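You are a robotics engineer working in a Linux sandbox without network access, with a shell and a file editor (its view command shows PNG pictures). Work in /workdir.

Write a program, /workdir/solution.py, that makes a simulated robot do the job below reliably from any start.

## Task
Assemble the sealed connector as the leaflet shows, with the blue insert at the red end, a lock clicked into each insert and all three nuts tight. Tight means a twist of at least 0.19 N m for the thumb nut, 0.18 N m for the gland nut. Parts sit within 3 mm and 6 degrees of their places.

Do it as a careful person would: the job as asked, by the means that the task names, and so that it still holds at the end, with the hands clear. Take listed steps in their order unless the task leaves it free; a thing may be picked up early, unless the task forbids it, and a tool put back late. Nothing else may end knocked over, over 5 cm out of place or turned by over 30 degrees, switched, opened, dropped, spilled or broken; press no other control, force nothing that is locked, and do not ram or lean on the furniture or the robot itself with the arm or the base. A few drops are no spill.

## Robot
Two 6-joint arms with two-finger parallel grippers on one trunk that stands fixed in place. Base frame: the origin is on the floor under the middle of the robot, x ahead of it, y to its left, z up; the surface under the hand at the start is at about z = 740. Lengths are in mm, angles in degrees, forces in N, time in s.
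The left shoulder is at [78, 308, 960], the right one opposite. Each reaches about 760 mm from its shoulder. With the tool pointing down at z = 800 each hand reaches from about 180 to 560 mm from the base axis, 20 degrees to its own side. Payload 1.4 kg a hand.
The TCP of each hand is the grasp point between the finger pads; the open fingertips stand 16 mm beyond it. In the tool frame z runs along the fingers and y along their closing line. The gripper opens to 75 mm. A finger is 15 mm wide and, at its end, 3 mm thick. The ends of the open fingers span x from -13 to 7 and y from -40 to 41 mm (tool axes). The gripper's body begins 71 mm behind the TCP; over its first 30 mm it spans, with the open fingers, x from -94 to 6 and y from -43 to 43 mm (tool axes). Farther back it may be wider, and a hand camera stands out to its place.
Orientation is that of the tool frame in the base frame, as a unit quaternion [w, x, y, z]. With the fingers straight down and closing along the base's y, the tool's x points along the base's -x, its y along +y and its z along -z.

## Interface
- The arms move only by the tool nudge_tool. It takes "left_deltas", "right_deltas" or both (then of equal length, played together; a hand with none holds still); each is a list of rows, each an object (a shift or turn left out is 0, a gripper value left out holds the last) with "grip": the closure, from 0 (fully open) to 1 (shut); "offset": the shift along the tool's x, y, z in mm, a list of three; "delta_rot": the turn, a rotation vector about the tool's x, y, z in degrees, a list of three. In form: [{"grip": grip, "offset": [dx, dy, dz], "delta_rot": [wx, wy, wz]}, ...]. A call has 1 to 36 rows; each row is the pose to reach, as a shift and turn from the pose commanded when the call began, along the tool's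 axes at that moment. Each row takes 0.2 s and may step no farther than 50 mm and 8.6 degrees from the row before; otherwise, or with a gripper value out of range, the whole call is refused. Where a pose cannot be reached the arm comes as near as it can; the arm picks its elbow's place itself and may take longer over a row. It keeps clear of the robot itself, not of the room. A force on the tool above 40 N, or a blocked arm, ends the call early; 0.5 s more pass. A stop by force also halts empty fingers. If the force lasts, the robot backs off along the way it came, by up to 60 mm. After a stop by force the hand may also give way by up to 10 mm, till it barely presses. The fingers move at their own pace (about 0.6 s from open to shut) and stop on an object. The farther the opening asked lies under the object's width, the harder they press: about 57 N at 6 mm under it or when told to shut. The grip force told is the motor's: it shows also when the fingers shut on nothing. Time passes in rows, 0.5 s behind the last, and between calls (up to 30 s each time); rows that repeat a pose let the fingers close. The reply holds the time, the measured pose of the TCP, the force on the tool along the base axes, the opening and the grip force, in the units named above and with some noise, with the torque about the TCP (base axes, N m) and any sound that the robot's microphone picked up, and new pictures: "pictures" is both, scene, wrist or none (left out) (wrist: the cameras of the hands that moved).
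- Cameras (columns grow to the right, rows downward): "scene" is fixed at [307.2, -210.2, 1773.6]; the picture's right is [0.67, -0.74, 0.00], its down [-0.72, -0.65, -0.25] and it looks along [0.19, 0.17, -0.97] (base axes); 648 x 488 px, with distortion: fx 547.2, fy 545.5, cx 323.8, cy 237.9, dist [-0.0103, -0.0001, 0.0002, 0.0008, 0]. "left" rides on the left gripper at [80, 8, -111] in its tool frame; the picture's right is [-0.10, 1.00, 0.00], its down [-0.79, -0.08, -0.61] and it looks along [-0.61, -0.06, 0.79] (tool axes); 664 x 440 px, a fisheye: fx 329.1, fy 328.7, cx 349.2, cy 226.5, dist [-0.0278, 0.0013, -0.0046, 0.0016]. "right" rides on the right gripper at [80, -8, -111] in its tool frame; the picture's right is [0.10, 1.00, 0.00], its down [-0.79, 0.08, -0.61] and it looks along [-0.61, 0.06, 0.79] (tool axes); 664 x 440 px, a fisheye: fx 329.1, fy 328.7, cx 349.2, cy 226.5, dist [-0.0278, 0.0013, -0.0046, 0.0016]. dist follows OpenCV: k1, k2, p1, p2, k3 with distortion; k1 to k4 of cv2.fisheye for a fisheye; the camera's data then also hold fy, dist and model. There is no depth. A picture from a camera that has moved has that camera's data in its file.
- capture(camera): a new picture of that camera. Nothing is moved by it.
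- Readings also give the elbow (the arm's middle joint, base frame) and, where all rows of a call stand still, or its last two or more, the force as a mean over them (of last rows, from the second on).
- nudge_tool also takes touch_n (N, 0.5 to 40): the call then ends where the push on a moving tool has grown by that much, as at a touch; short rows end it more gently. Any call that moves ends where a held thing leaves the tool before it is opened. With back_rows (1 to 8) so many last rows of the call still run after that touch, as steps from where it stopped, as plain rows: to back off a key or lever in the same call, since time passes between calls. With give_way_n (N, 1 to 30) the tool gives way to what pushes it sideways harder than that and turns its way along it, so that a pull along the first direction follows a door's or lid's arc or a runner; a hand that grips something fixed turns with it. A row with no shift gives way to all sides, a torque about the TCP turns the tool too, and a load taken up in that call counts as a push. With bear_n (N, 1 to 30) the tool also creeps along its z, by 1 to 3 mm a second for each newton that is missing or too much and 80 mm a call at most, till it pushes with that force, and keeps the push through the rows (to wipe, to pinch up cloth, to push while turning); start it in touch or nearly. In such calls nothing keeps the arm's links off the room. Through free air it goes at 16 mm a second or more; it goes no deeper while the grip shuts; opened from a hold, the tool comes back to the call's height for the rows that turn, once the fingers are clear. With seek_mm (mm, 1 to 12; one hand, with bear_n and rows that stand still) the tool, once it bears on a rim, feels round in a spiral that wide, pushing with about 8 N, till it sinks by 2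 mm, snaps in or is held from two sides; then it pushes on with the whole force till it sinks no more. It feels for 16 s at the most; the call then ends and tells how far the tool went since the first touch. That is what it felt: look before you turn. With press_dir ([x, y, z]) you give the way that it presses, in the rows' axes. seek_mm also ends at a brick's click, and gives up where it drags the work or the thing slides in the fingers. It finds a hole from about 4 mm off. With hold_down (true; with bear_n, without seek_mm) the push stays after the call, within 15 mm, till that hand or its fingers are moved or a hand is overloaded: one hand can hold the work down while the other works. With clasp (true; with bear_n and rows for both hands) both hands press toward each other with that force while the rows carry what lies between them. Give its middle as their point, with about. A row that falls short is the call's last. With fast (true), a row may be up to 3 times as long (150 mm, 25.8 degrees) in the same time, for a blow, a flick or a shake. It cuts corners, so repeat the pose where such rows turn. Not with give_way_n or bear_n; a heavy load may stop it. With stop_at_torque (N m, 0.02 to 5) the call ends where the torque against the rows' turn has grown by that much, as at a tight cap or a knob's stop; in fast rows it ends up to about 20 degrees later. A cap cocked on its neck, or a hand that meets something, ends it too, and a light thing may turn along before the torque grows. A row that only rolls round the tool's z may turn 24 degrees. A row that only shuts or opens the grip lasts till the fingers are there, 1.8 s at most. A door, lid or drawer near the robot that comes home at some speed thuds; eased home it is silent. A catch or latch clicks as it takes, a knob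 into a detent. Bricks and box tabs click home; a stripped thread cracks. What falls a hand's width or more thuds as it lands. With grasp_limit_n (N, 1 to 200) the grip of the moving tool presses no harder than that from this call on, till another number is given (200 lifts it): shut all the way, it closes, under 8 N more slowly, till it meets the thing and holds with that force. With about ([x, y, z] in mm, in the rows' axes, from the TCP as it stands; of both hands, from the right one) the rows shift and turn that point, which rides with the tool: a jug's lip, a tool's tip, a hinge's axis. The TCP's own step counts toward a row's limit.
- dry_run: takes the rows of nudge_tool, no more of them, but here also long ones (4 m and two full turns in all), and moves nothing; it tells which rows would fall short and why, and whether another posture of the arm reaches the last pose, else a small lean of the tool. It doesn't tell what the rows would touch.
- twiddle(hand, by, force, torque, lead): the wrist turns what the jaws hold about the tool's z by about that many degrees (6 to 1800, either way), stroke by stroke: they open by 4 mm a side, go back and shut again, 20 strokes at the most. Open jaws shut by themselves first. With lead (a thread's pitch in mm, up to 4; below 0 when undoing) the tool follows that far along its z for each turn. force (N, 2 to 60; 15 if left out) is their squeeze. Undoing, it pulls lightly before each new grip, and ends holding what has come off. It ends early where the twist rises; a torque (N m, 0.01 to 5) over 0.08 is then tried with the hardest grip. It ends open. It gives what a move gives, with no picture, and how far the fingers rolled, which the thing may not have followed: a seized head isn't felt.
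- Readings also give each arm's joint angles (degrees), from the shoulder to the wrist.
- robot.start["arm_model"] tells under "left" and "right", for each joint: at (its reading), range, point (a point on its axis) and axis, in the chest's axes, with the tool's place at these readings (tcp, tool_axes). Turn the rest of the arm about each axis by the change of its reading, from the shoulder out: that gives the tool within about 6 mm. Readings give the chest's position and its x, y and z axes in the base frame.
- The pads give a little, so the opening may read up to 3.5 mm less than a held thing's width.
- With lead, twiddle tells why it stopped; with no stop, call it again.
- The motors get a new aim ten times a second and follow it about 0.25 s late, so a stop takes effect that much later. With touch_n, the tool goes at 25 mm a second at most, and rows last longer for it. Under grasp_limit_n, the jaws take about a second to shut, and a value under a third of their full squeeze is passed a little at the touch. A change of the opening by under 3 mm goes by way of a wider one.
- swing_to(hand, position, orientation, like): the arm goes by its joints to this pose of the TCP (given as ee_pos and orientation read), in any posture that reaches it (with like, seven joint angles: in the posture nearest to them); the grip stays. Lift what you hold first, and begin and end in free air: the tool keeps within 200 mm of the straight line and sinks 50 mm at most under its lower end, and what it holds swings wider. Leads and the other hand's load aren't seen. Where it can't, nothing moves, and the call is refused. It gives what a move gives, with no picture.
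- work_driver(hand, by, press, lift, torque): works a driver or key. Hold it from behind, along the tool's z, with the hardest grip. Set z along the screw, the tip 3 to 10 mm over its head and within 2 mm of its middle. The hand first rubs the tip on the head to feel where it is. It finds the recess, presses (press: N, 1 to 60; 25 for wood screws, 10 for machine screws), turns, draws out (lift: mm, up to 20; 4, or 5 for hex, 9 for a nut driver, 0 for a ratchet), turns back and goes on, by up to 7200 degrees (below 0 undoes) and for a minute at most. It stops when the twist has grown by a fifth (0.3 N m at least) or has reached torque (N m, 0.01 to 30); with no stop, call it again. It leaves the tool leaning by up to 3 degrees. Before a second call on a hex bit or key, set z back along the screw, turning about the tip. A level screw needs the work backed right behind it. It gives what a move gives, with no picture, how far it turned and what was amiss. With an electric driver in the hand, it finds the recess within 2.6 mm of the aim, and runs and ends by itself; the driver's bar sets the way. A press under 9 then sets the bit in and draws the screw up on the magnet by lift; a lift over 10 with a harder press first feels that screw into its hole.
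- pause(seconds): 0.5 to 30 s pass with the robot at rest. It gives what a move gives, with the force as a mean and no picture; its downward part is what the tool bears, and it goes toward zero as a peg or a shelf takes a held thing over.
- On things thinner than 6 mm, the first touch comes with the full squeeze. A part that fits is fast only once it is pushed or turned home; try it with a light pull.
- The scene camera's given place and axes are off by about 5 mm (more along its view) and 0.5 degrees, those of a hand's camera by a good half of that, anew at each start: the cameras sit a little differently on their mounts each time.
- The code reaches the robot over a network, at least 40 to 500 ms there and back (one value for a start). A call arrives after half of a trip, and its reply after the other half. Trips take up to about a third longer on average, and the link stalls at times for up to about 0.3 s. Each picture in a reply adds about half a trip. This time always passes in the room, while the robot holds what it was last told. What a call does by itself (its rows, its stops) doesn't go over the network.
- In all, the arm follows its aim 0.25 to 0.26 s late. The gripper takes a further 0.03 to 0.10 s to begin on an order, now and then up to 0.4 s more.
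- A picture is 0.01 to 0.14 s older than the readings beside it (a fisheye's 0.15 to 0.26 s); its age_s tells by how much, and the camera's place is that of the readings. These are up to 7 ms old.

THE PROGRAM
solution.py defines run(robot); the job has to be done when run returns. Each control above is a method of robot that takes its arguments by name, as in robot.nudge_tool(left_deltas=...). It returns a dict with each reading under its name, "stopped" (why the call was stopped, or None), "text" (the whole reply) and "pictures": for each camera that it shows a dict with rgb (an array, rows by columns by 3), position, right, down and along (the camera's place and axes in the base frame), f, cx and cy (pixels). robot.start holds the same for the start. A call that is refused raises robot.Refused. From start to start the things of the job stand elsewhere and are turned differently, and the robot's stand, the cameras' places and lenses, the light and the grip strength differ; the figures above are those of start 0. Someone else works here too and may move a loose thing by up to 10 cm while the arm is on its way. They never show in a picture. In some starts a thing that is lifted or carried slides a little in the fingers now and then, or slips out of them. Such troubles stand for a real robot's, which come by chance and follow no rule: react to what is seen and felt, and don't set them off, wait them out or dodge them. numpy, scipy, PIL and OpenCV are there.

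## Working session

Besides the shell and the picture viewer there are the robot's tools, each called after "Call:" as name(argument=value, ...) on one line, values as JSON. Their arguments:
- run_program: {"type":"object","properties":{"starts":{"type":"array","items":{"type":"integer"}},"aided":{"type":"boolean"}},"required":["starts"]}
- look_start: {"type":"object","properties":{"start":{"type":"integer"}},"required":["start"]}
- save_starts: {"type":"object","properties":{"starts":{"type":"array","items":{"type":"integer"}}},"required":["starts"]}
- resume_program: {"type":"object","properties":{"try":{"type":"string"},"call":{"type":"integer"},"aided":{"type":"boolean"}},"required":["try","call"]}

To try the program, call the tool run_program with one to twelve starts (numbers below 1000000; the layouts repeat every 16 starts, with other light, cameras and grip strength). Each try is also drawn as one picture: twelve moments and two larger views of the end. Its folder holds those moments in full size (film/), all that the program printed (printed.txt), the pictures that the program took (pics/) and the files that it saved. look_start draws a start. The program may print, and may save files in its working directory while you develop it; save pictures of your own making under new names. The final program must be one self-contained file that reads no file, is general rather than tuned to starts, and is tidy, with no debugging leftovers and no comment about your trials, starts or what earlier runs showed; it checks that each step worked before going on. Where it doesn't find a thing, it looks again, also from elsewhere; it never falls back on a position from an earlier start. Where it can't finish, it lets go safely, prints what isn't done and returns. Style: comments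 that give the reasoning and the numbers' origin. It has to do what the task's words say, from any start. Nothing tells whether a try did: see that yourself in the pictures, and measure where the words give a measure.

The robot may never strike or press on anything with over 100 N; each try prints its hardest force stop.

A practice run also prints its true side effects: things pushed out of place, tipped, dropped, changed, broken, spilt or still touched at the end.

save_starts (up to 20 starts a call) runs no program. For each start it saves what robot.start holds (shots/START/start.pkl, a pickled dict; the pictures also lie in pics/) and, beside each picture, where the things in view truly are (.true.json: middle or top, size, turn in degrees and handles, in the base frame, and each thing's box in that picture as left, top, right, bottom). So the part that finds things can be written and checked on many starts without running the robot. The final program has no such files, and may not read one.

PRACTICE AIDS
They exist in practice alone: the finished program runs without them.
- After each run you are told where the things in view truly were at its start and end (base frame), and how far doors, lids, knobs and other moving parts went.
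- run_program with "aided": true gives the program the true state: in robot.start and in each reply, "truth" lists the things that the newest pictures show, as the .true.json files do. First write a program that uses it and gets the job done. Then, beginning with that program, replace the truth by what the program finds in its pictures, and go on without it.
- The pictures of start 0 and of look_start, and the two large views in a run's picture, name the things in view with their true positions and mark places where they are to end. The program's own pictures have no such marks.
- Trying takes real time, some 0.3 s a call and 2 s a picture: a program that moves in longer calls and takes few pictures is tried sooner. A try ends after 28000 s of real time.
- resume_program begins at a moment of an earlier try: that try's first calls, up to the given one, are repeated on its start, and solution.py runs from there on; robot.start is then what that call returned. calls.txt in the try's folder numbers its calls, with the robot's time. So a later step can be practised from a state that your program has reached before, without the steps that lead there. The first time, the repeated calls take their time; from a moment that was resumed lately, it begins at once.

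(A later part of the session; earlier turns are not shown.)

```bash
cd /workdir; cat src/b_arm.py; cat src/e_view.py; ls; ls dev
```

```text
# ---------------------------------------------------------------- arms
# Link lengths, worked out from robot.start["arm_model"]: first axis to shoulder, upper arm,
# forearm, wrist link, and the TCP as seen from where the last two axes cross.
SHOULDER, UPPER_ARM, FOREARM, WRIST = 20.0, 264.0, 252.3, 74.0
TCP_OFFSET = np.array([44.0, 0.0, 166.3])
ELBOW_ZERO = 13.76   # the elbow's reading with the arm straight
JOINTS = [0, 1, 3, 4, 5, 6]   # the third of the seven readings is a dummy
# What dry_run keeps the hand out of: the front (x) and top (z) of the robot's stand, and the
# radius of an arm's own foot.
STAND, COLUMN = (168.0, 880.0), 70.0


class Arm:
    """One arm. Its poses are true ones: the readings, corrected by the errors that calibration finds.

    errors: six joint offsets, a shift of the whole arm, and a twist of the hand on its wrist.
    mount: the camera's pose in the hand.
    """

    def __init__(self, robot, side):
        self.robot, self.side = robot, side
        self.sign = 1 if side == "right" else -1
        model = robot.start["arm_model"][side]
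        self.base = np.array(robot.start["chest position"]) + [*model["point"][0][:2], 0.0]
        self.low, self.high = np.array(model["range"])[JOINTS].T
        self.clicks, self.table_colour = 0, None
        self.correct(np.zeros(15))
        self.read(robot.start)
        self.aim = self.reading
        self.mount = inv(self.reading) @ camera_frame(robot.start["pictures"][side])

    def correct(self, errors):
        self.errors = errors
        self.before, self.after = shift(*errors[6:9]), twist(errors[9:])
        self.undo = inv(self.before), inv(self.after)

    def forward(self, q):
        s = self.sign
        T = frame(rot(0, 0, s * q[0]), self.base) @ frame(rot(0, q[1], 0), (SHOULDER, 0, 0))
        T = T @ frame(rot(0, q[2] - ELBOW_ZERO, 0), (0, 0, UPPER_ARM))
        T = T @ frame(rot(0, q[3] + ELBOW_ZERO, 0), (0, 0, FOREARM))
        T = T @ frame(rot(s * (q[4] - 90), 0, 0), (0, 0, WRIST))
        return T @ turn(0, 0, s * q[5]) @ frame(None, TCP_OFFSET)

    def inverse(self, T):
        """Joint angles for a tool pose (elbow up), and how much farther the arm could stretch."""
        wx, wy, wz = T[:3, 3] - T[:3, :3] @ TCP_OFFSET - self.base
        (xx, _, zx), (xy, _, zy), (xz, _, zz) = T[:3, :3].tolist()
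        swing = math.atan2(wy, wx)
        c, s = math.cos(swing), math.sin(swing)
        out = math.asin(max(-1.0, min(1.0, zy * c - zx * s)))
        link = math.atan2(zx * c + zy * s, zz) % math.tau
        r = math.hypot(wx, wy) - SHOULDER - WRIST * math.sin(link)
        h = wz - WRIST * math.cos(link)
        span = math.hypot(r, h)
        cosine = (span ** 2 - UPPER_ARM ** 2 - FOREARM ** 2) / (2 * UPPER_ARM * FOREARM)
        bend = math.acos(max(-1.0, min(1.0, cosine)))
        upper = math.atan2(r, h) - math.atan2(FOREARM * math.sin(bend),
                                              UPPER_ARM + FOREARM * math.cos(bend))
        roll = math.atan2((xy * c - xx * s) / max(math.cos(out), 1e-6),
                          (xx * c + xy * s) * math.cos(link) - xz * math.sin(link))
        q = np.degrees([self.sign * swing, upper, bend, link - upper - bend,
                        math.pi / 2 - self.sign * out, self.sign * roll])
        return q + [0, 0, ELBOW_ZERO, -ELBOW_ZERO, 0, 0], UPPER_ARM + FOREARM - span

    def place_of(self, q):
        """Where the hand truly is when the motors read q."""
        return self.before @ self.forward(q + self.errors[:6]) @ self.after

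    def joints(self, T):
        q, stretch = self.inverse(self.undo[0] @ T @ self.undo[1])
        return q - self.errors[:6], stretch

    def slack(self, T):
        """Least room left at T: mm of stretch or to the robot, degrees to a joint's end."""
        q, stretch = self.joints(T)
        slack = min(stretch, (q - self.low).min(), (self.high - q).min())
        if T[0, 3] > 400:
            return slack
        x, y, z = apply(T, HAND_BULK).T
        return min(slack, np.maximum(x - STAND[0], z - STAND[1]).min(),
                   np.hypot(x - self.base[0], y - self.base[1]).min() - COLUMN)

    def within_reach(self, T):
        """T or a pose near it: drawn in where the arm is too short, and off the joints' ends."""
        while self.joints(T)[1] < 2 and norm((self.base - T[:3, 3])[:2]) > 250:
            T = shift(*(self.base - T[:3, 3]) * [0.01, 0.01, 0]) @ T
        return self.place_of(np.clip(self.joints(T)[0], self.low + 2, self.high - 2))

    def true_pose(self, reading):
        return self.place_of(self.inverse(reading)[0])

    def as_read(self, T):
        return self.forward(self.joints(T)[0])

    @property
    def pose(self):
        return self.true_pose(self.reading)

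    def read(self, reply):
        w, x, y, z = reply[self.side + "_orientation"]
        size = math.sqrt(x * x + y * y + z * z)
        R = rot(np.array([x, y, z]) / size * math.degrees(2 * math.atan2(size, w)))
        self.reading = frame(R, reply[self.side + "_ee_pos"])
        self.opening = reply[self.side + "_grip_width"]
        self.force = np.array(reply.get(self.side + "_mean force", reply[self.side + "_wrist_force"]))
        self.torque = reply[self.side + "_ft_torque"][2]
        heard = "".join(line for line in reply["text"].splitlines() if line.startswith("heard"))
        self.clicks += heard.count("snap") - heard.count("pop")   # a lock takes, or comes undone
        self.reply = reply

    def send(self, poses, opening=None, look=False, wait=0, **options):
        """Play true poses as rows, the fingers moving after wait of them. Returns whether all were played."""
        rows = []
        for T in poses:
            step = untwist(inv(self.aim) @ self.as_read(T))
            rows.append({"offset": step[:3].tolist(), "delta_rot": step[3:].tolist()})
            if opening is not None and len(rows) > wait:
                rows[-1]["grip"] = float(np.clip(1 - opening / FULL_OPENING, 0, 1))
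        if look:
            options["pictures"] = "wrist"
        self.read(self.robot.nudge_tool(**{self.side + "_deltas": rows}, **options))
        whole = not self.reply["stopped"] and "out of reach" not in self.reply["text"]
        log(self.side[0], len(rows), 'at', self.pose[:3, 3].round(1), 'err', untwist(inv(frame(None, poses[-1][:3, 3])) @ self.pose @ frame(poses[-1][:3, :3].T)).round(1), 'F', self.force.round(1), 'w', self.opening, {k: v for k, v in options.items() if k != 'pictures'} or '', extra(self.reply))  # DBG
        self.aim = self.as_read(poses[-1]) if whole else self.reading
        return whole

    def follow(self, poses, opening=None, look=False, wait=0, **options):
        """Like send, for any number of poses. A picture lags by up to 0.26 s, so rest before it."""
        poses = list(poses) + [poses[-1]] * look
        while len(poses) > 18:   # 18 rows of 8 degrees stay under a half turn
            if not self.send(poses[:18], opening, False, wait, **options):
                return False
            poses, wait = poses[18:], 0
        return self.send(poses, opening, look, wait, **options)

    def line(self, T, pace=25.0, rest=0, **options):
        """Straight to T, by at most pace mm a row.

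        Rows count from the last command, which friction and load keep a little off the hand.
        Counting from the reading instead carries that gap along, and so cancels it.
        """
        self.aim, start = self.reading, self.pose
        distance, angle = gap(start, T)
        count = max(1, math.ceil(max(distance / pace, angle / 7.0)))
        return self.follow([between(start, T, (i + 1) / count) for i in range(count)] + [T] * rest,
                           **options)

    def arc(self, A, B, pace=40.0):
        """Poses from A to B along a straight line in the joints, which is in reach throughout."""
        a, b = self.joints(A)[0], self.joints(B)[0]
        for count in itertools.count(max(1, math.ceil(gap(A, B)[0] / pace))):
            poses = [self.place_of(a + (b - a) * i / count) for i in range(count + 1)]
            steps = np.array([gap(P, Q) for P, Q in zip(poses, poses[1:])])
            if (steps.max(0) <= (pace, 8.0)).all():
                return poses[1:]

    def stay(self, rows=1, **options):
        self.aim = self.reading
        return self.send([self.pose] * rows, **options)

    def seek(self, width):
        """Bear on a rim, feel round for the hole and sink into it."""
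        down = (inv(self.reading) @ self.as_read(raised(self.pose, -10)))[:3, 3]
        self.stay(2, bear_n=8, seek_mm=width, press_dir=(down / norm(down)).tolist())
        self.aim = self.reading

    def picture(self):
        """What the hand's camera sees now: from the last reply if that holds it, else taken anew."""
        data = self.reply["pictures"].get(self.side) if self.reply is not self.robot.start else None
        if data is None:
            data = self.robot.capture(camera=self.side)["pictures"][self.side]
        return View(data, self)



# ---------------------------------------------------------------- seeing

def camera_frame(data):
    u, _, v = np.linalg.svd(np.array([data["right"], data["down"], data["along"]], float).T)
    return frame(u @ v, data["position"])


def lookup(image, uv):
    uv = np.ascontiguousarray(uv, np.float32)
    flat = uv.reshape(-1, uv.shape[-2], 2) if uv.ndim > 2 else uv[None]
    values = cv2.remap(image, flat, None, cv2.INTER_LINEAR, borderMode=cv2.BORDER_REPLICATE)
    return values.reshape(uv.shape[:-1] + image.shape[2:])


def disc(radius):
    return cv2.getStructuringElement(cv2.MORPH_ELLIPSE, (2 * radius + 1,) * 2)


def fleeting(method):
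    """A property that is large but quickly made anew, and so is kept for the last few pictures only."""
    return property(functools.lru_cache(4)(method))


class View:
    """A picture of a hand's fisheye camera, with the place that it was taken from."""

    def __init__(self, data, arm):
        self.data, self.arm, self.reading = data, arm, arm.reading
        self.opening, self.load = arm.opening, Shape()
        self.focal = np.array([data["f"], data["fy"]])
        self.centre = np.array([data["cx"], data["cy"]])
        self.lens = np.r_[1.0, data["dist"]][::-1]
        self.size = np.array(data["rgb"].shape[1::-1])
        self.play = np.zeros(6)   # what the arm's error model leaves unexplained in this one view
        self.place()

    def place(self):
        self.hand = self.arm.true_pose(self.reading) @ twist(self.play)
        self.camera = self.hand @ self.arm.mount
        self.eye = self.camera[:3, 3]
        self.gripper = (fingers(self.opening) + PALM + self.load).at(self.hand)

    def project(self, points):
        local = (points - self.eye) @ self.camera[:3, :3]
        r = np.hypot(local[..., 0], local[..., 1]) + 1e-9
        angle = np.minimum(np.arctan2(r, local[..., 2]), 1.5)
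        bent = angle * np.polyval(self.lens, angle * angle)
        return local[..., :2] * (bent / r)[..., None] * self.focal + self.centre

    def rays(self, uv):
        m = (np.asarray(uv, float) - self.centre) / self.focal
        bent = np.hypot(m[..., 0], m[..., 1]) + 1e-9
        angle = bent
        for _ in range(4):
            angle = bent / np.polyval(self.lens, angle * angle)
        local = np.concatenate([m * (np.sin(angle) / bent)[..., None], np.cos(angle)[..., None]], -1)
        return local @ self.camera[:3, :3].T

    def on_plane(self, uv, z):
        rays = self.rays(uv)
        return self.eye + rays * ((z - self.eye[2]) / np.minimum(rays[..., 2:], -0.05))

    def framed(self, uv, border=3):
        """Inside the picture and inside the lens's circle, which is about 345 px in radius."""
        inside = (uv > border).all(-1) & (uv < self.size - 1 - border).all(-1)
        return inside & (np.linalg.norm(uv - self.centre, axis=-1) < 335)

    def shows(self, points, others=Shape(), margin=1.0):
        seen = self.framed(self.project(points)) & ~self.gripper.hides(points, self.eye, margin)
        return seen & ~others.hides(points, self.eye, 0.5)

    def cover(self, shape, margin=0):
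        """The pixels that a shape fills. The lens bends edges, so points along them are drawn too."""
        mask = np.zeros(self.size[::-1], np.uint8)
        for _, corners in shape.solids:
            points = [corners + share * (corners[:, None] - corners) for share in (0.25, 0.5)]
            uv = self.project(np.reshape(points, (-1, 3)))
            cv2.fillConvexPoly(mask, cv2.convexHull((uv * 16).astype(np.int32)), 1, shift=4)
        return cv2.dilate(mask, disc(margin)) > 0

    def blind(self):
        return self.cover(self.gripper, 4) | ~self.framed(self.pixels)

    @property
    def pixels(self):
        return np.dstack(np.meshgrid(*map(np.arange, self.size)))

    @fleeting
    def image(self):
        return cv2.GaussianBlur(self.data["rgb"].astype(np.float32), (0, 0), 0.7)

    @fleeting
    def light(self):
        """Log of each colour's brightness, as against the lit table."""
        return np.log((cv2.GaussianBlur(self.image, (0, 0), 0.9) + 8) / (self.arm.table_colour + 8))

    def lit(self):
        return self.light[..., 1] > SHADE

    def tints(self):
        """Log of red and of blue over green, as against the table near by: free of cast and shade.

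        Each pass takes in more of the table, whose tint drifts smoothly, but crosses no step in tint.
        """
        tints = (self.light[..., ::2] - self.light[..., 1:2]).astype(np.float32)
        plain = self.lit & (np.abs(tints.sum(2)) < 0.15) & ~self.blind
        for limit in (0.05, 0.05, 0.04, 0.04, 0.03):
            table = np.float32(plain & (np.abs(cv2.blur(tints, (5, 5)) @ [-1, 1]) < limit))[..., None]
            share = cv2.blur(table, (121, 121))[..., None]
            tints -= cv2.blur(tints * table, (121, 121)) / (share + 0.02)
        return tints

    def coloured(self, tint):
        """How much each pixel looks like a thing of that tint, from 0 to 1."""
        blue, plain = self.tints @ [-1, 1], np.abs(self.tints.sum(2)) < 0.3
        if tint is GREY:   # grey and white are bluer than the table by 0.05 to 0.3, blue is by 1.1
            return np.float32(np.clip(blue / 0.04 - 0.6, 0, 1) * (plain & (blue < 0.6)))
        if tint is STEEL:   # it may mirror the table's tint, but is lighter or darker by an eighth
            green = self.data["rgb"][..., 1].copy()
            odd = np.abs(np.log((self.image[..., 1] + 8) / (cv2.medianBlur(green, 51) + 8.0))) > 0.12
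            return np.maximum(self.coloured(GREY), np.float32(plain & odd))
        if tint is BARE:   # shade next to red or brown things is warmer by up to 0.2
            return np.float32(plain & (blue > -0.2) & (blue < 0.045) & self.lit)
        if tint is MIXED:
            return 1 - self.coloured(BARE)
        along = self.tints @ tint / norm(tint)
        across = np.abs(self.tints @ (tint[1], -tint[0])) / norm(tint)
        return ((along > 0.55 * norm(tint)) & (across < 0.33 * along)).astype(np.float32)

    def normals(self, points, tangents):
        uv = self.project(points)
        along = self.project(points + 0.1 * tangents) - uv
        along /= np.linalg.norm(along, axis=-1, keepdims=True) + 1e-12
        return uv, along[..., ::-1] * [1, -1]

    def find_edges(self, uv, normals, window):
        """For each point, how far along its normal the likeliest edge lies (px), and its contrast."""
        steps = np.arange(-window - 1, window + 1.01, 0.5)
        along = normals[:, ::-1] * [1, -1]
        strip = sum(lookup(self.image, (uv + side * along)[:, None] + steps[:, None] * normals[:, None])
                    for side in (-1.3, 0.0, 1.3)) / 3
        slope = np.linalg.norm(strip[:, 2:] - strip[:, :-2], axis=2)
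        contrast = slope / np.sqrt(strip[:, 1:-1].mean(2) + 10)   # grain grows with the root of the light
        steps = steps[2:-2]
        peak = (slope[:, 1:-1] >= slope[:, :-2]) & (slope[:, 1:-1] > slope[:, 2:])
        merit = peak * np.minimum(contrast[:, 1:-1], 1.5) * np.exp(-0.5 * (steps / (0.6 * window)) ** 2)
        best, rows = merit.argmax(1), np.arange(len(uv))
        a, b, c = (slope[rows, best + i] for i in range(3))
        offset = steps[best] + np.clip(0.25 * (a - c) / np.minimum(a - 2 * b + c, -1e-6), -0.5, 0.5)
        return offset, contrast[rows, best + 1] * peak[rows, best]

    @fleeting
    def crests(self):
        """The picture's edges, thinned and made alike in strength, as vectors at twice their angle.

        Doubling the angle drops the sign of the contrast, which depends on what lies behind a part.
        """
        gx, gy = (cv2.Sobel(self.image, -1, *order) / 8 for order in ((1, 0), (0, 1)))
        field = np.dstack([(gx * gx - gy * gy).sum(2), 2 * (gx * gy).sum(2)])
        size, angle = cv2.cartToPolar(field[..., 0], field[..., 1])
        pixels, normal = self.pixels, np.dstack([np.cos(angle / 2), np.sin(angle / 2)])
        crest = (size >= lookup(size, pixels + normal)) & (size >= lookup(size, pixels - normal))
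        trust = np.clip(np.sqrt(size / (self.image.mean(2) + 10)) / FAINT - 0.8, 0, 1) * crest
        return 3 * cv2.GaussianBlur(field * (trust / (size + 1e-6))[..., None], (0, 0), 1.2)

    def votes(self, shape, pose, moves, others=Shape()):
        """About what share of a shape's edges lies on the picture's, for each shift of its pose."""
        points, tangents = shape.edges(apply(inv(pose), self.eye))
        points, tangents = apply(pose, points), tangents @ pose[:3, :3].T
        seen = np.flatnonzero(self.shows(points, others))
        seen = seen[::1 + len(seen) // 150]
        if len(seen) < 8:
            return np.zeros(len(moves))
        c, s = self.normals(points[seen], tangents[seen])[1].T
        found = lookup(self.crests, self.project(points[seen] + moves[:, None]))
        return (found[..., 0] * (c * c - s * s) + found[..., 1] * 2 * c * s).mean(1)


FAINT = 0.25   # the least contrast that stands out of the grain
SHADE = -1.0   # log of the brightness of the table's deepest shade


class Fit:
    """The pose at which a shape's edges lie on those of one or more pictures.

    spread: how far the pose may lie from prior (mm and degrees, along and about axes).
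    score: the share of the visible edges that was found; seen: how many points were visible.
    """

    def __init__(self, views, shape, pose, spread, prior=None, axes=np.eye(3), others=Shape(),
                 windows=(5, 3.5, 2.5, 2, 1.5), margin=1.0):
        prior = pose if prior is None else prior
        stiff = np.diag(1 / np.array(spread, float) ** 2)
        pivot = shape.corners.mean(0) if shape.solids else shape.points.mean(0)
        for window in windows:
            centre = apply(pose, pivot)
            rows, misses, strength = [np.zeros((0, 6))], [np.zeros(0)], [np.zeros(0)]
            for view in views:
                points, tangents = shape.edges(apply(inv(pose), view.eye))
                points, tangents = apply(pose, points), tangents @ pose[:3, :3].T
                seen = view.shows(points, others, margin) if margin else view.framed(view.project(points))
                if not seen.any():
                    continue
                points = points[seen]
                uv, normals = view.normals(points, tangents[seen])
                slope = np.stack([((view.project(points + 0.05 * axis) - uv) * normals).sum(1) / 0.05
                                  for axis in axes.T], 1)
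                rows.append(np.c_[slope, np.radians(np.cross((points - centre) @ axes, slope))])
                miss, contrast = view.find_edges(uv, normals, window)
                misses.append(miss)
                strength.append(contrast)
            J, miss, contrast = np.vstack(rows), np.concatenate(misses), np.concatenate(strength)
            back = np.r_[(apply(prior, pivot) - centre) @ axes,
                         rotvec(prior[:3, :3] @ pose[:3, :3].T) @ axes]
            # Neighbouring samples err together, so each counts as if it were good to 1 px only.
            trust = np.clip(contrast / FAINT - 0.8, 0, 1)
            step = np.zeros(6)
            for _ in range(5):
                weight = trust / (1 + ((miss - J @ step) / (0.3 * window)) ** 2)
                self.information = J.T @ (J * weight[:, None])
                step = np.linalg.solve(self.information + stiff, J.T @ (weight * miss) + stiff @ back)
            pose = shift(*centre + axes @ step[:3]) @ frame(rot(axes @ step[3:])) @ shift(*-centre) @ pose
        self.pose, self.pivot, self.seen = pose, pivot, len(miss)
        self.pull = J.T @ (weight * (miss - J @ step))
        self.score = float((trust * (np.abs(miss - J @ step) < 0.8)).sum()) / max(self.seen, 12)
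        self.doubt = np.sqrt(np.linalg.inv(self.information + stiff).diagonal())


def lattice(reach, step, axes=np.eye(3)):
    """Shifts on a grid, as far as reach along each of the axes."""
    ticks = [np.arange(-(limit // step), limit // step + 1) * step for limit in reach]
    return np.array(list(itertools.product(*ticks))) @ axes.T


def likeliest(view, shape, poses, moves, others=Shape(), count=4):
    """The few best of all the poses under all the shifts, no two of them alike."""
    votes = np.array([view.votes(shape, pose, moves, others) for pose in poses])
    corners, chosen = shape.corners, []
    for index in np.argsort(-votes, axis=None)[:40 * count]:
        pose = shift(*moves[index % len(moves)]) @ poses[index // len(moves)]
        uv = view.project(apply(pose, corners))
        if all(np.linalg.norm(uv - other, axis=1).mean() > 3.5 for _, other in chosen):
            chosen.append((pose, uv))
            if len(chosen) == count:
                break
    return [pose for pose, _ in chosen]


def locate(view, shape, prior, spread, axes=np.eye(3), others=Shape()):
    """Like Fit, but searching first: a fit alone can settle on the far side of a thin wall.

    The search leaves range and tilt to the fit, so a poor result is searched from once more.
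    """
    spread, pose, best = np.array(spread, float), prior, None
    for _ in range(3):
        centre = apply(pose, shape.corners.mean(0))
        step = norm(centre - view.eye) / 150   # about 2 px
        notch = math.degrees(3 * step / np.ptp(shape.corners, axis=0).max())
        wide = spread[3:] == spread[3:].max()
        poses = [shift(*centre) @ turn(*angles) @ shift(*-centre) @ pose
                 for angles in lattice(2 * spread[3:] * wide, notch, axes)]
        sight = np.abs((centre - view.eye) @ axes)   # a shift along the line of sight hardly shows
        moves = lattice(2.5 * spread[:3] * (sight < sight.max()), step, axes)
        fit = max((Fit([view], shape, guess, spread, prior, axes, others)
                   for guess in likeliest(view, shape, poses, moves, others)), key=lambda fit: fit.score)
        if best and fit.score < best.score + 0.03:
            return max(best, fit, key=lambda fit: fit.score)
        best, pose = fit, fit.pose
        if not 0.33 < fit.score < 0.78:
            break
    return best
dev
pics
runs
shots
solution.py
src
start0
F.py
H.py
R.py
S.py
base.py
base2.py
build.py
c1.py
cal.pkl
conv.py
d1.py
d2.py
d3.py
d4.py
d5.py
d6.py
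d7.py
d8.py
d9.py
e1.py
e10.py
e11.py
e12.py
e2.py
e3.py
e4.py
e5.py
e6.py
e7.py
e8.py
e9.py
ed.py
f1.py
f2.py
f3.py
f4.py
f5.py
f6.py
f7.py
f8.py
g1.py
g2.py
g3.py
g4.py
g5.py
k1.py
k2.py
k3.py
k4.py
k5.py
k6.py
kin0.py
lay.py
lay2.py
lg.sh
mk.sh
p1.py
p2.py
parts0.py
ps.py
q1.py
q2.py
q3.py
q4.py
q5.py
q6.py
q7.py
q8.py
q9.py
seg.sh
show.py
smoke.py
st1.py
t1.py
t2.py
t3.py
t4.py
t5.py
tidy1.py
tidy2.py
view.py
vis0.py
w1.py
w2.py
w3.py
x0.py
x1.py
x10.py
x11.py
x12.py
x2.py
x3.py
x4.py
x5.py
x6.py
x7.py
x8.py
x9.py
x_probe.py
x_survey.py
y1.py
```

```bash
cd /workdir; cat src/d_parts.py; cat dev/q8.py; cat dev/q9.py; ls runs 2>/dev/null | tail -40; ls tries 2>/dev/null | tail -40
```

```text
# The hand in its tool frame, from the task's figures and from the fingers' outline in pictures.
FULL_OPENING = 75.0
PAD = np.array([1.0, 0.0, 10.0])   # middle of the fingers' ends, 6 mm from the tip and from either side


def fingers(opening):
    """Each finger is a triangular plate that thickens from 2.5 mm at its tip to 24 mm at its root."""
    return sum((shape.at(shift(0, side * opening / 2, 0)) for side, shape in FINGER.items()), Shape())


FINGER = {side: solid([(x, side * y, z) for z, back, thick in ((16, -5, 2.5), (-8, -29, 7.5))
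                       for x in (7, back) for y in (0, thick)])
          + solid([(x, side * y, z) for z, back, thick in ((-8, -29, 7.5), (-46, -68, 24), (-71, -90, 24))
                   for x in (7, back) for y in (0, thick)]) for side in (-1, 1)}
PALM = solid([(x, y, z) for x in (-94, 7) for y in (-43, 43) for z in (-58, -101)])
CAMERA = solid([(x, y, z) for x in (7, 94) for y in (-22, 22) for z in (-97, -130)])
HAND_BULK = np.vstack([(PALM + CAMERA).skin(30), fingers(FULL_OPENING).corners])


# What the camera sees of the fully open fingers: outer edge, back edge, inner edge of the tip, tip.
FINGER_OUTLINE = sum((path([(x, side * y, z) for x, y, z in edge], spacing=spacing) for side in (-1, 1)
                      for edge, spacing in (([(6.5, 41.4, 14), (6.5, 45.1, -7)], 1.6),
                                            ([(6.5, 46.9, -13), (6.5, 58.15, -40)], 1.6),
                                            ([(-9.5, 37.8, 12), (-45.5, 40.55, -24)], 1.6),
                                            ([(-3.5, 37.75, 16), (4.5, 37.7, 16)], 1.6),
                                            ([(7.1, 38.1, 16), (7.1, 39.5, 16)], 0.3))), Shape())


class Kind:
    """A kind of part. Its frame has the origin in the middle of its underside and z up.

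    tint: log of red and of blue over green, as against the table, or GREY.
    holds: (yaw of the closing line from the y axis, width, place of the pads).
    floor: how low the fingers may reach on it, so that they clear what it is fitted to.
    turns: the turns about z that leave it the same.
    tumbles: the turns from upright that it can rest in; usual: how many rests need no fall.
    perch: how high it may stand on a holder.
    """

    def __init__(self, name, shape, tint, holds, floor, turns=(0, 180), tumbles=(), usual=1, perch=0):
        self.name, self.shape, self.tint, self.holds = name, shape, tint, holds
        self.floor, self.turns, self.usual, self.perch = floor, turns, usual, perch
        self.size, self.middle = np.ptp(shape.corners, axis=0), shape.corners.mean(0)
        self.middle[2] = self.size[2] / 2
        self.tread = Shape(shape.solids).skin(max(6, self.size.max() / 12))
        self.rests = [np.eye(4)]
        for T in (turn(*angles) for angles in tumbles):
            corners = apply(T, shape.corners)
            self.rests.append(shift(*-apply(T, self.middle)[:2], -corners[:, 2].min()) @ T)

    @property
    def tints(self):
        return [GREY, STEEL] if self.tint is STEEL else [self.tint]


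# The parts' measures come from fitting these shapes to close pictures of them.
POCKETS = (-36.0, -12.0, 12.0, 36.0)   # along the shell's x, from the red end
STUDS = (-64.0, 64.0)
DECK, COLLAR, STUD_TOP = 16.0, 26.0, 80.5   # heights on the shell
ROUND = range(0, 360, 15)
FLAT_SIDE, NARROW_SIDE, HEAD = TUMBLES = (0, 90, 0), (90, 0, 0), (0, 180, 0)
RED, GREY, STEEL, BARE, MIXED = (1.02, -0.02), "grey or white", "steel", "bare table", "anything but table"

SHELL = Kind("shell",
             block(88, 28, 0, 2, foot=False) + block(76, 27, 2, DECK, foot=False)
             + row_of(path([(0, -27, 2), (0, 27, 2)]), (-76, 76))
             + block(49, 18.45, DECK, COLLAR) + row_of(hole(9.68, 15.18, COLLAR), POCKETS)
             + row_of(drum(2.85, DECK + 2, STUD_TOP, rims=False) + ring(2.85, STUD_TOP), STUDS),
             GREY, [(0, 56, (x, 0, 10)) for x in (0, -7, 7)] + [(90, 4.6, (0, 0, 22))], 4.5, turns=(0,))
INSERTS = [Kind(colour + " insert", block(9.42, 14.89, 2.6, 36.1) + hole(2.7, 10, 36.1)
                + solid(oblong(7.5, 13, 0) + oblong(9.3, 14.8, 2.6)), tint,
                [(0, 30, (0, 0, 30)), (90, 19, (0, 0, 30))], 25, tumbles=TUMBLES)
           for colour, tint in (("blue", (-0.53, 0.62)), ("white", GREY),   # the leaflet's order
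                                ("green", (-0.69, -0.47)), ("yellow", (0.11, -1.19)))]
LOCK = Kind("lock", block(3.6, 11.76, 10.5, 20) + block(2.4, 9.7, 2.4, 11, foot=False)
            + drum(2.4, -9.7, 9.7, rims=False).at(shift(0, 0, 2.4) @ turn(90, 0, 0)), RED,
            [(0, 24, (0, 0, 16)), (90, 8, (0, 0, 16))], 11.5, tumbles=TUMBLES, usual=2, perch=7)
GASKET = Kind("gasket",
              row_of(solid(oblong(12.55, 25.95, 0) + oblong(12.55, 25.95, 4.55)), (-62.35, 62.35))
              + sum((solid(oblong(74.9, 3.32, 0) + oblong(74.9, 3.32, 4.55)).at(shift(0, y, 0))
                     for y in (-22.63, 22.63)), Shape())
              + sum((hole(74.9, 25.95, z) + hole(49.8, 19.3, z) for z in (0, 4.55)), Shape())
              + row_of(hole(3.7, 3.7, 4.55), STUDS), (0.55, -0.52),
              [(0, 52, (x, 0, 0)) for x in (0, -20, 20)], 0.7, perch=12)
HOOD = Kind("hood", block(74.8, 25.85, 0, 45.3) + row_of(hole(3.5, 3.5, 45.3), STUDS)
            + drum(11, 45.3, 56.5) + ring(7.4, 56.5), GREY,
            [(0, 52, (0, 0, 30))] + [(yaw, 22, (0, 0, 54)) for yaw in (45, 90, 135)], 15,
            tumbles=[NARROW_SIDE])
THUMB_NUT = Kind("thumb nut", drum(7, 0, 4, rims=False) + drum(12.95, 4, 13.9) + ring(2.95, 13.9), STEEL,
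                 [(yaw, 26, (0, 0, 7)) for yaw in ROUND[:12]], 2.5, ROUND, [HEAD, FLAT_SIDE])
GLAND_NUT = Kind("gland nut", ring(11.5, 0) + drum(17, 0, 12.3) + drum(15.45, 12.3, 17.8) + ring(5.65, 17.8),
                 GREY, [(yaw, 34, (0, 0, 7)) for yaw in ROUND[:12]], 2.5, ROUND, [HEAD, FLAT_SIDE])

# The job in the leaflet's order: each kind with its seat on the shell. All seats are measured.
PLUGS = ([(kind, shift(x, 0, 6)) for kind, x in zip(INSERTS, POCKETS)]
         + [(LOCK, shift(x, 0, 31.5)) for x in POCKETS])
COVERS = [(GASKET, shift(0, 0, DECK)), (HOOD, shift(0, 0, DECK + GASKET.size[2]))]
NUTS = [(THUMB_NUT, shift(x, 0, 67)) for x in STUDS] + [(GLAND_NUT, shift(0, 0, 67))]
STEPS = PLUGS + COVERS + NUTS
from F import *
np.set_printoptions(suppress=True,linewidth=200)
def go(run,joined,pocket,guess,nums,pitch):
    j=sjob(run,joined); ims=[]; hold=None; sh=j.shell.kind.shape
    for n in nums:
        v=fv(run,j,n,22.7)
        if hold is None:
            hold=max((locate(v,LOCK.shape,v.hand@inv(shift(0,0,16)@frame(downward(0,p))@shift(*-PAD)),[2,1,2,.7,1.2,.7],v.hand[:3,:3]) for p in pitch),key=lambda f:f.score); hold=inv(v.hand)@hold.pose
            guess=max((locate(v,sh,on_table(guess[0]+dx,guess[1]+dy,guess[2]),[9,9,2.5,.7,.7,4]) for dx in(-15,0,15) for dy in (-15,0,15)),key=lambda f:f.score).pose
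        f=locate(v,LOCK.shape,v.hand@hold,[1.2,.7,1.2,.7,1.2,.7],v.hand[:3,:3]); hold=inv(v.hand)@f.pose
        g=locate(v,sh,on_table(*guess[:2,3],heading(guess)),[9,9,2.5,.7,.7,4],others=LOCK.shape.at(f.pose)); guess=g.pose
        rel=inv(g.pose@shift(pocket,0,42))@f.pose; ray=g.pose[:3,:3].T@(f.pose[:3,3]-v.eye); 
        print(n,'lock',round(f.score,2),hold[:3,3].round(1),round(180-lean(hold),1),'shell',round(g.score,2),g.pose[:3,3].round(1),round(heading(g.pose),1),'rel',rel[:3,3].round(1),rel[:3,2].round(2),'ray',(ray/norm(ray)).round(2),'slack',round(v.arm.slack(v.hand),1))
        ims.append(overlay(v,[(LOCK.shape,f.pose),(sh,g.pose)],3,box=(270,60,430,290)))
    return ims
ims=go('034_start52',5,-12,(270,5,92),(272,273,280,281,289,290),(0,5,10,15,-5,-10))
ims+=go('034_start56',7,36,(420,-150,-5),(344,345,352,353,361,362),(0,5,10,15,-5,-10))
sheet(ims[1::2])
# collect every lock entry of the logged runs: pictures in hand, and how it went
from R import *
import re
data=[]
for run in sorted(glob.glob('/workdir/runs/033_*'))+[f'/workdir/runs/032_start{n}' for n in (16,17,20,22,25,26,30,31)]:
    name=run.split('/')[-1]; lock=False; L=[]; cur=None; items=[]
    for l in open(run+'/out.txt'):
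        m=re.match(r'\[(\d+)\] (\w+) ?(.*)',l)
        if not m: continue
        c,tag,t=int(m[1]),m[2],m[3].replace('np.float64','')
        if tag=='TASK': lock='fit the lock' in t
        if not lock: continue
        if tag=='PICK': cur=dict(run=name,call=c,views=[],enter=[],pitch=int(re.search(r'pitch (\d+)',t)[1]),side=t.split()[1],hand=[]); items.append(cur)
        elif cur is None: continue
        elif tag=='view': last=int(t)
        elif tag=='CONFIRM' and 'confirm' not in cur: cur['confirm']=last
        elif tag=='HAND' and 'push' not in cur: cur['views'].append(last); cur['hand'].append(t)
        elif tag in 'lr':
            z=float(re.search(r'at \[([^]]*)\]',t)[1].split()[2]); F=float(re.search(r'F \[([^]]*)\]',t)[1].split()[2]); L.append((c,z,F,'snap' in t))
        elif tag=='ENTER':
            e=float(re.search(r'\] [\d.]+ (-?[\d.]+) \[',t)[1]); cur['enter'].append(dict(side=[int(x) for x in t[1:t.index(']')].split()],e=e,call=c,z=L[-1][1],F1=L[-4][2],F2=L[-3][2],nv=len(cur['views'])))
        elif tag=='PUSHED':
            cur['push']=float(t.split()[0]); cur['F']=L[-1][2]
    items=[i for i in items if i['enter']]
    recs={i:v for i,v in enumerate(records(name)) if any(i in it['views'] or i==it['confirm'] for it in items)}
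    for it in items:
        it['recs']=[recs[i] for i in it['views']]; it['crec']=recs[it['confirm']]
        st=[s for s in states(name) if s['call']<=it['call']][-1]; it['state']={k:st[k] for k in ('shell','colour','parts')}
    data+=items
pickle.dump(data,open('/tmp/locks.pkl','wb'))
for it in data:
    r=it['recs'][it['enter'][0]['nv']-1]; ray=it['state']['shell'][:3,:3].T@r['reading'][:3,:3]@[-.53,0,.85]
    print(it['run'],it['call'],it['side'][0],it['pitch'],'lead %.2f'%(-ray[0]*it['enter'][0]['side'][0]),'n',len(it['enter']),'F1',it['enter'][0]['F1'],it['enter'][0]['F2'],'push',it.get('push'),it.get('F'))
031_start4
031_start6
031_start8
032_start16
032_start17
032_start18
032_start20
032_start22
032_start25
032_start26
032_start27
032_start28
032_start29
032_start30
032_start31
033_start19
033_start21
033_start23
033_start24
033_start32
033_start34
033_start36
033_start38
033_start43
033_start44
033_start45
033_start47
034_start48
034_start49
034_start51
034_start52
034_start53
034_start56
034_start57
034_start58
034_start59
034_start61
034_start62
034_start63
tmp
```

```bash
cd /workdir/dev; export OMP_NUM_THREADS=1; sed -i "s#+\[f'/workdir/runs/032_start{n}' for n in (16,17,20,22,25,26,30,31)\]##" q9.py; timeout 500 python q9.py 2>&1 | tail -60; cat R.py; cat F.py
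```

```text
033_start19 218 l 15 lead 0.92 n 1 F1 1.4 0.5 push -0.7 17.5
033_start19 278 r 0 lead 0.75 n 1 F1 0.7 0.9 push -1.2 23.0
033_start19 323 r 0 lead -0.24 n 1 F1 0.6 0.4 push -1.3 19.2
033_start19 364 r 5 lead -0.33 n 1 F1 -0.2 -0.6 push -0.5 25.9
033_start21 202 l 10 lead -0.44 n 1 F1 1.3 0.6 push -1.5 17.7
033_start21 227 l 10 lead -0.43 n 1 F1 1.2 0.0 push -1.0 17.7
033_start21 253 l 15 lead -0.53 n 1 F1 -0.1 0.9 push -1.2 16.6
033_start21 295 r 10 lead 0.85 n 6 F1 2.6 10.0 push None None
033_start21 364 r 10 lead 0.86 n 1 F1 3.3 0.1 push 0.3 20.0
033_start23 216 r 10 lead 0.85 n 1 F1 0.6 0.2 push -0.9 16.1
033_start23 256 r 10 lead 0.86 n 1 F1 -0.2 1.2 push -0.1 15.1
033_start23 299 r 10 lead -0.38 n 1 F1 0.0 0.6 push -0.5 17.3
033_start23 342 r 5 lead -0.30 n 1 F1 0.9 -0.2 push 0.4 18.1
033_start24 185 l 10 lead 0.88 n 1 F1 -0.2 0.5 push -0.9 17.1
033_start24 210 l 15 lead 0.92 n 1 F1 0.7 1.1 push -0.9 16.6
033_start24 235 l 15 lead 0.92 n 1 F1 -0.2 -1.1 push -0.9 17.7
033_start24 275 r 0 lead 0.76 n 1 F1 4.4 1.1 push 0.3 16.0
033_start32 248 r 0 lead 0.76 n 1 F1 0.0 0.4 push -2.1 20.8
033_start32 293 r 5 lead 0.85 n 1 F1 1.0 0.1 push -1.7 20.1
033_start32 396 r 5 lead 0.83 n 1 F1 0.6 0.1 push -1.6 20.9
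033_start32 467 r 5 lead 0.82 n 1 F1 -0.3 1.0 push 1.3 15.2
033_start34 188 r 10 lead -0.42 n 1 F1 0.8 0.5 push -1.8 23.2
033_start34 232 r 5 lead -0.34 n 1 F1 1.3 0.6 push 0.3 15.2
033_start34 283 r 5 lead 0.81 n 1 F1 0.7 -0.3 push -1.1 16.2
033_start34 326 r 5 lead 0.81 n 1 F1 0.0 0.4 push -0.3 18.7
033_start36 225 l 10 lead 0.87 n 1 F1 -0.6 0.9 push -0.3 17.8
033_start36 311 r 10 lead -0.43 n 1 F1 0.8 0.0 push 0.4 18.4
033_start36 354 r 5 lead 0.82 n 1 F1 0.7 0.8 push 1.0 19.0
033_start36 396 r 10 lead 0.86 n 1 F1 0.3 0.9 push 1.0 17.9
033_start38 197 r 5 lead 0.84 n 1 F1 0.3 0.6 push -1.5 15.1
033_start38 237 r 5 lead 0.86 n 1 F1 -0.4 0.7 push 0.7 15.1
033_start38 282 r 10 lead -0.44 n 1 F1 1.0 0.6 push -0.1 15.1
033_start38 322 r 10 lead -0.44 n 1 F1 1.4 -0.4 push 0.2 18.1
033_start43 182 r 10 lead 0.85 n 1 F1 0.4 0.3 push -2.3 20.7
033_start43 205 r 10 lead 0.86 n 1 F1 -0.1 0.3 push -0.6 15.3
033_start43 245 r 5 lead -0.32 n 1 F1 1.7 -0.8 push -0.7 18.1
033_start43 310 r 5 lead -0.30 n 1 F1 0.0 0.8 push -0.9 18.2
033_start44 177 r 10 lead 0.87 n 1 F1 0.3 -0.4 push -1.3 18.0
033_start44 217 r 10 lead 0.88 n 1 F1 0.8 0.2 push -1.3 18.6
033_start44 260 r 10 lead -0.41 n 1 F1 1.1 -0.9 push -1.5 16.1
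033_start44 302 r 10 lead -0.40 n 1 F1 1.5 -0.4 push -2.8 15.5
033_start45 220 l 10 lead 0.64 n 1 F1 0.9 1.3 push 0.2 17.6
033_start45 246 l 5 lead 0.70 n 1 F1 0.8 0.4 push 0.7 15.7
033_start45 273 l 5 lead 0.69 n 1 F1 0.0 0.5 push -0.3 18.8
033_start45 299 l 5 lead 0.81 n 1 F1 1.0 0.0 push -0.4 17.2
033_start47 234 r 10 lead -0.40 n 1 F1 0.7 0.5 push -2.3 16.6
033_start47 275 r 0 lead 0.78 n 1 F1 1.3 0.4 push 0.9 16.7
033_start47 317 r 0 lead 0.78 n 1 F1 1.2 0.8 push 0.6 19.4
033_start47 363 r 5 lead 0.80 n 1 F1 0.9 1.4 push -0.2 18.4
# rebuild the job's state at a call of a run
from H import *
KINDS={k.name:k for k in [SHELL,LOCK,GASKET,HOOD,THUMB_NUT,GLAND_NUT]+INSERTS}
def states(run):
    f=open(f'/workdir/runs/{run}/states.pkl','rb')
    while True:
        try: yield pickle.load(f)
        except EOFError: return
def job(run,call,joined=0):
    s=[s for s in states(run) if s['call']<=call][-1]
    j=Job(Fake(pickle.load(open(f'/workdir/runs/{run}/start.pkl','rb'))))
    for a,e,m,c in zip(j.arms,s['errors'],s['mount'],s['colour']): a.correct(e); a.mount=m; a.table_colour=c
    j.shell=Part(SHELL,s['shell']); j.parts=[Part(KINDS[n],p) for n,p in s['parts']]
    j.clutter=cv2.imdecode(s['clutter'],0).astype(np.float32); j.top=cv2.imdecode(s['top'],0)>0
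    j.main=[a for a in j.arms if a.side==s['main']][0]; j.failed=s['failed']; j.state=s; j.home=j.shell.pose[:3,3]
    for k,seat in STEPS[:joined]: j.join(k,seat)
    return j
def pics(run,j,idx):
    out={}; A={a.side:a for a in j.arms}
    for i,v in enumerate(records(run)):
        if i in idx:
            a=A[v['side']]; a.reading=v['reading']; a.opening=v['opening']
            d=dict(v['data']); d['rgb']=cv2.imdecode(d['rgb'],1); w=View(d,a); w.truth=v['truth']; w.call=v['call']; out[i]=w
        if i>=max(idx): break
    return [out[i] for i in idx]
def topmap(j,extra=()):
    c=j.clutter; h=heights(together(j.things()))
    im=np.dstack([np.clip(h*3+60*(h>0),0,255),j.top*40,np.clip(c*4+80*(c>0),0,255)]).astype(np.uint8)
    im=cv2.resize(im,None,fx=2,fy=2,interpolation=0)
    for sh in extra:
        for _,cs in sh.solids: cv2.polylines(im,[cv2.convexHull(((cs[:,:2]-CORNER)[:,::-1]).astype(np.int32))],True,(255,255,255),1)
    return im[60:600,160:1040][::-1,::-1].copy()
S.log=lambda *a:0
# pictures of a run of the tidy build as Views
from H import *
import json
def fnum(f): return int(f.split('/')[-1].split('_')[0])
def files(run): return sorted((f for f in glob.glob(f'/workdir/runs/{run}/pics/*.png') if fnum(f)),key=fnum)
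def fjob(run):
    n=int(run.split('start')[1]); j=Job(Fake(pickle.load(open(f'/workdir/shots/{n}/start.pkl','rb'))))
    j.mount0={a.side:a.mount.copy() for a in j.arms}; return j
def fview(j,f,opening=75.0):
    side=f.split('_')[-1][:-4]; a=[a for a in j.arms if a.side==side][0]
    d=json.load(open(f[:-4]+'.json')); d['rgb']=cv2.imread(f)[...,::-1].copy()
    a.reading=camera_frame(d)@inv(j.mount0[side]); a.opening=opening
    v=View(d,a); v.num=fnum(f); return v
def fsurvey(run,log=True):
    j=fjob(run); fs=iter(files(run)); j.views=[]
    def look(arm,*a,**k):
        f=next(fs); v=fview(j,f); j.views.append(v); return [v]
    j.look=look
    allf=files(run); sides=[f.split('_')[-1][0] for f in allf]
    def circle(arm,point):
        i=len(j.views); out=[]
        while sides[i+len(out)]==arm.side[0] and len(out)<4: out+=look(arm)
        return out
    j.circle=circle
    S.log=(lambda *a:print(*[str(x).replace('np.float64','') for x in a])) if log else (lambda *a:0); S.truth=lambda *a:''
    j.survey(); return j
if __name__=='__main__':
    for run in sys.argv[1:]:
        j=fsurvey(run); print(run,j.main.side,[v.num for v in j.views])
        pickle.dump(dict(shell=j.shell.pose,parts=[(p.kind.name,p.pose) for p in j.parts],clutter=j.clutter,top=j.top,main=j.main.side,errors=[a.errors for a in j.arms],mount=[a.mount for a in j.arms],colour=[a.table_colour for a in j.arms],n=len(j.views)),open(f'/tmp/sv_{run}.pkl','wb'))
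KINDS={k.name:k for k in [SHELL,LOCK,GASKET,HOOD,THUMB_NUT,GLAND_NUT]+INSERTS}
def sjob(run,joined=0):
    s=pickle.load(open(f'/tmp/sv_{run}.pkl','rb')); j=fjob(run)
    for a,e,m,c in zip(j.arms,s['errors'],s['mount'],s['colour']): a.correct(e); a.mount=m; a.table_colour=c
    j.shell=Part(SHELL,s['shell']); j.parts=[Part(KINDS[n],p) for n,p in s['parts']]; j.clutter=s['clutter']; j.top=s['top']
    j.main=[a for a in j.arms if a.side==s['main']][0]; j.home=j.shell.pose[:3,3]
    for k,seat in STEPS[:joined]: j.join(k,seat)
    S.log=lambda *a:0; S.truth=lambda *a:''
    return j
def fv(run,j,n,opening=75.0): return fview(j,[f for f in files(run) if fnum(f)==n][0],opening)
```

```bash
cd /workdir; for n in 49 52 56 57 59 61; do echo "== $n"; cat runs/034_start$n/printed.txt; done; cat src/i_look.py
```

```text
== 49
fit the blue insert: the place for the thumb nut is not free
fit the lock: the lock has slipped
fit the lock: the right arm was stopped on its way
fit the thumb nut: the right arm was stopped on its way
fit the thumb nut: the thumb nut is upside down
fit the thumb nut: the thumb nut is upside down
The connector is assembled and its nuts are tight.
== 52
fit the lock: the shell is not where it was
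fit the lock: the place for the lock is not free
fit the lock: the place for the lock is not free
fit the lock: the place for the lock is not free
fit the lock: the place for the lock is not free
fit the lock: the place for the lock is not free
fit the lock: the place for the lock is not free
fit the lock: the place for the lock is not free
set down what is held: the place for the lock is not free
set down what is held: the place for the lock is not free
set down what is held: the place for the lock is not free
Not done: fit the lock; fit the lock; fit the lock; click the locks home; fit the gasket; fit the hood; fit the thumb nut; tighten the thumb nut; fit the thumb nut; tighten the thumb nut; fit the gland nut; tighten the gland nut
== 56
fit the lock: the lock does not go in
The connector is assembled and its nuts are tight.
== 57
fit the lock: the fingers did not close on the lock
fit the lock: the fingers did not close on the lock
The connector is assembled and its nuts are tight.
== 59
fit the lock: the left arm was stopped on its way
fit the lock: the left arm was stopped on its way
fit the lock: the lock has slipped
fit the lock: the right arm was stopped on its way
The connector is assembled and its nuts are tight.
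== 61
fit the gasket: the gasket stands 5 mm too high
The connector is assembled and its nuts are tight.


# ---------------------------------------------------------------- looking round
SIGHT = np.array([-0.33, 0.0, 0.94])   # in the tool frame: the middle of what the fingers leave in view


class Bench:
    """What is known of the table and the things on it, and the looking that keeps it known."""

    def __init__(self, robot):
        self.arms = [Arm(robot, side) for side in ("left", "right")]
        self.shell, self.parts, self.hold = None, [], None
        self.clutter = np.zeros(CELLS, np.float32)
        self.top, self.home, self.main, self.parked = None, None, None, set()
        self.failed, self.refuted, self.chance = [], [], np.random.default_rng(0)

    def things(self, *but):
        held = self.hold and self.hold.part
        return [part for part in [self.shell] + self.parts if part not in (None, held, *but)]

    def relief(self, *but):
        return Relief(np.maximum(heights(together(self.things(*but))), self.clutter))

    def block(self, shape, height):
        """Note that something of that height stands where the shape does."""
        self.clutter = np.maximum(self.clutter, np.float32(height * (heights(shape) > 0)))

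    def load(self, arm):
        """What the hand holds, in its own frame."""
        hold = self.hold
        return hold.part.kind.shape.at(hold.pose) if hold and hold.arm is arm else Shape()

    def travel(self, arm, T, **options):
        for other in set(self.arms) - {arm}:
            self.park(other)
        self.parked.discard(arm)
        self.fly(arm, T, **options)

    def park(self, arm):
        """Beside the robot, out of the other arm's way."""
        if arm not in self.parked:
            self.fly(arm, frame(downward(0), (270, -430 * arm.sign, 985)))
            self.parked.add(arm)

    def fly(self, arm, T, **options):
        """Up, across and down. Lifts fall some 6 mm short and loads sag, hence the wide headroom."""
        points = hand_skin(max(arm.opening, options.get("opening", 0)))
        points, relief = np.vstack([points, self.load(arm).skin(10)]), self.relief()

        def over(P, height):
            P = raised(P, max(0, TABLE + height - apply(P, points)[:, 2].min()))
            return P if arm.slack(P) > 2 else arm.within_reach(P)

        for height in (35, 55, 80, 115, 140):
            A, B = over(arm.pose, height), over(T, height)
            poses = arm.arc(A, B, 15)
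            way = np.vstack([apply(P, points) for P in poses])
            if (not relief.depth(way, 28).any() and way[:, 2].min() > TABLE + 20
                    and min(map(arm.slack, poses)) > 0):
                break
        arm.aim = arm.reading
        up = arm.arc(arm.pose, A, 25) + [A]   # the fingers may still be round something, so they wait
        if not arm.follow(up + arm.arc(A, B) + [B] + arm.arc(B, T, 25), wait=len(up), **options):
            raise Setback(f"the {arm.side} arm was stopped on its way")

    def look(self, arm, point, distance=290, yaw=0, roll=0):
        """A list with a picture of a point, from as steeply above as the arm can; empty if it can't."""
        bearing, load = math.degrees(math.atan2(*(point - arm.base)[1::-1])), self.load(arm)
        points = np.vstack([hand_skin(FULL_OPENING), load.skin(10)])
        for pitch in range(-10, 50, 5):
            R = rot(0, 0, bearing) @ rot(0, -pitch, 0) @ rot(roll, 0, 0) @ downward(yaw)
            sight, T = R @ SIGHT, frame(R, point - R @ (arm.mount[:3, 3] + distance * SIGHT))
            lift = max(0, TABLE + STUD_TOP + 25 - apply(T, points)[:, 2].min())
            T = shift(*sight * lift / min(sight[2], -0.3)) @ T
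            if arm.slack(T) > 10:
                self.travel(arm, T, look=True, **{} if load.solids else {"opening": FULL_OPENING})
                view = arm.picture()
                view.load = load
                view.place()
                return [view]
        return []

    def sweep(self, arm, distance=290):
        """Pictures of the arm's half of the table, never twice from quite the same places."""
        spots = np.array([(320, 230), (310, 60), (440, 50), (440, 230), (560, 220), (560, 60)])
        return [view for x, y in spots + self.chance.uniform(-15, 15, spots.shape)
                for view in self.look(arm, np.array([x, -y * arm.sign, TABLE]), distance)]

    def circle(self, arm, point):
        """Pictures of a point in postures that differ enough to tell the arm's errors apart."""
        return [view for yaw, roll in ((-75, 0), (0, 22), (0, -22), (75, 0))
                for view in self.look(arm, point, 240, yaw, roll)]

    def survey(self):
        """Calibrate the arms and find everything."""
        self.shell, self.parts, self.main, views = None, [], None, []
        for arm in self.arms:
            own = self.sweep(arm)
            find_mount(arm, own)
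            arm.table_colour = table_colour(own)
            views += own
        guess = max(glimpses(views), key=lambda glimpse: glimpse[0], default=None)
        if guess:
            views += [view for arm in self.arms[::-1] for view in self.circle(arm, guess[1].pose[:3, 3])]
        self.shell, self.parts, self.top = take_stock(self.arms, views)
        self.home, self.clutter = self.shell.pose[:3, 3], carve(views, together(self.things()))
        for kind in dict(STEPS):   # what is missed now could be knocked over later
            with contextlib.suppress(Setback):
                while lacking(kind, self.parts):
                    self.parts.append(self.hunt(kind))
        # The arm on the side of the hood and nuts does the fitting.
        late = [part.middle for part in self.parts if part.kind in dict(COVERS + NUTS)]
        self.main = min(self.arms, key=lambda arm: sum(norm(place - arm.base) for place in late))

    def hunt(self, kind, lost=None):
        """Look for a part that is not where it was or was never seen: round about, then everywhere."""
        fell = not lost or lost.lowest > TABLE + 20

        def rounds():
            if lost:
                spot = np.r_[lost.middle[:2], TABLE]
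                arm = min(self.arms, key=lambda arm: norm(spot - arm.base) - 120 * (arm not in self.parked))
                near = fell | (np.linalg.norm(GROUND - spot, axis=2) < 140)   # others move things by 100 mm
                around = [view for yaw in (-70, 0, 70) for view in self.look(arm, spot, 250, yaw)]
                yield around, near, SURE + 0.1
                yield self.look(arm, spot, 330) + self.look(arm, spot, 220, 0, 25), near, SURE + 0.1
            swept = [view for arm in self.arms for view in self.sweep(arm, self.chance.uniform(230, 290))]
            yield swept, True, SURE

        def weigh(merit, part):
            """Only a fall turns a part right over. Each close look that refuted a find halves its lead."""
            merit -= 0.1 * (quarters(part.pose) == 2 and not fell)
            refutals = sum(other.kind.name == kind.name and norm(other.middle - part.middle) < 20
                           and quarters(other.pose) == quarters(part.pose) for other in self.refuted)
            return min(merit, SURE + (merit - SURE) / 2 ** refutals)

        views, others = [], together(self.things(lost))
        where = self.top * np.where(self.clutter > 0, np.float32(0.6), 1)   # less likely among the clutter
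        for more, zone, enough in rounds():
            views += more
            found = views and search(views, kind, others, where * zone, fallen=bool(self.main), weigh=weigh)
            log('HUNT', kind.name, [(round(m, 2), *p.pose[:3, 3].round().tolist(), round(lean(p.pose))) for m, p in found[:3]])  # DBG
            if found and found[0][0] > enough:
                part = found[0][1]
                if kind.name == SHELL.name:
                    face_red_end(part, views)
                self.clutter[room(heights(part.shape) > 0) < 6] = 0
                return part
        raise Setback(f"no {kind.name} was found")

    def find_again(self, part):
        try:
            part.pose, part.doubted = self.hunt(part.kind, part).pose, True
        except Setback:
            self.parts = [other for other in self.parts if other is not part]
            raise
```

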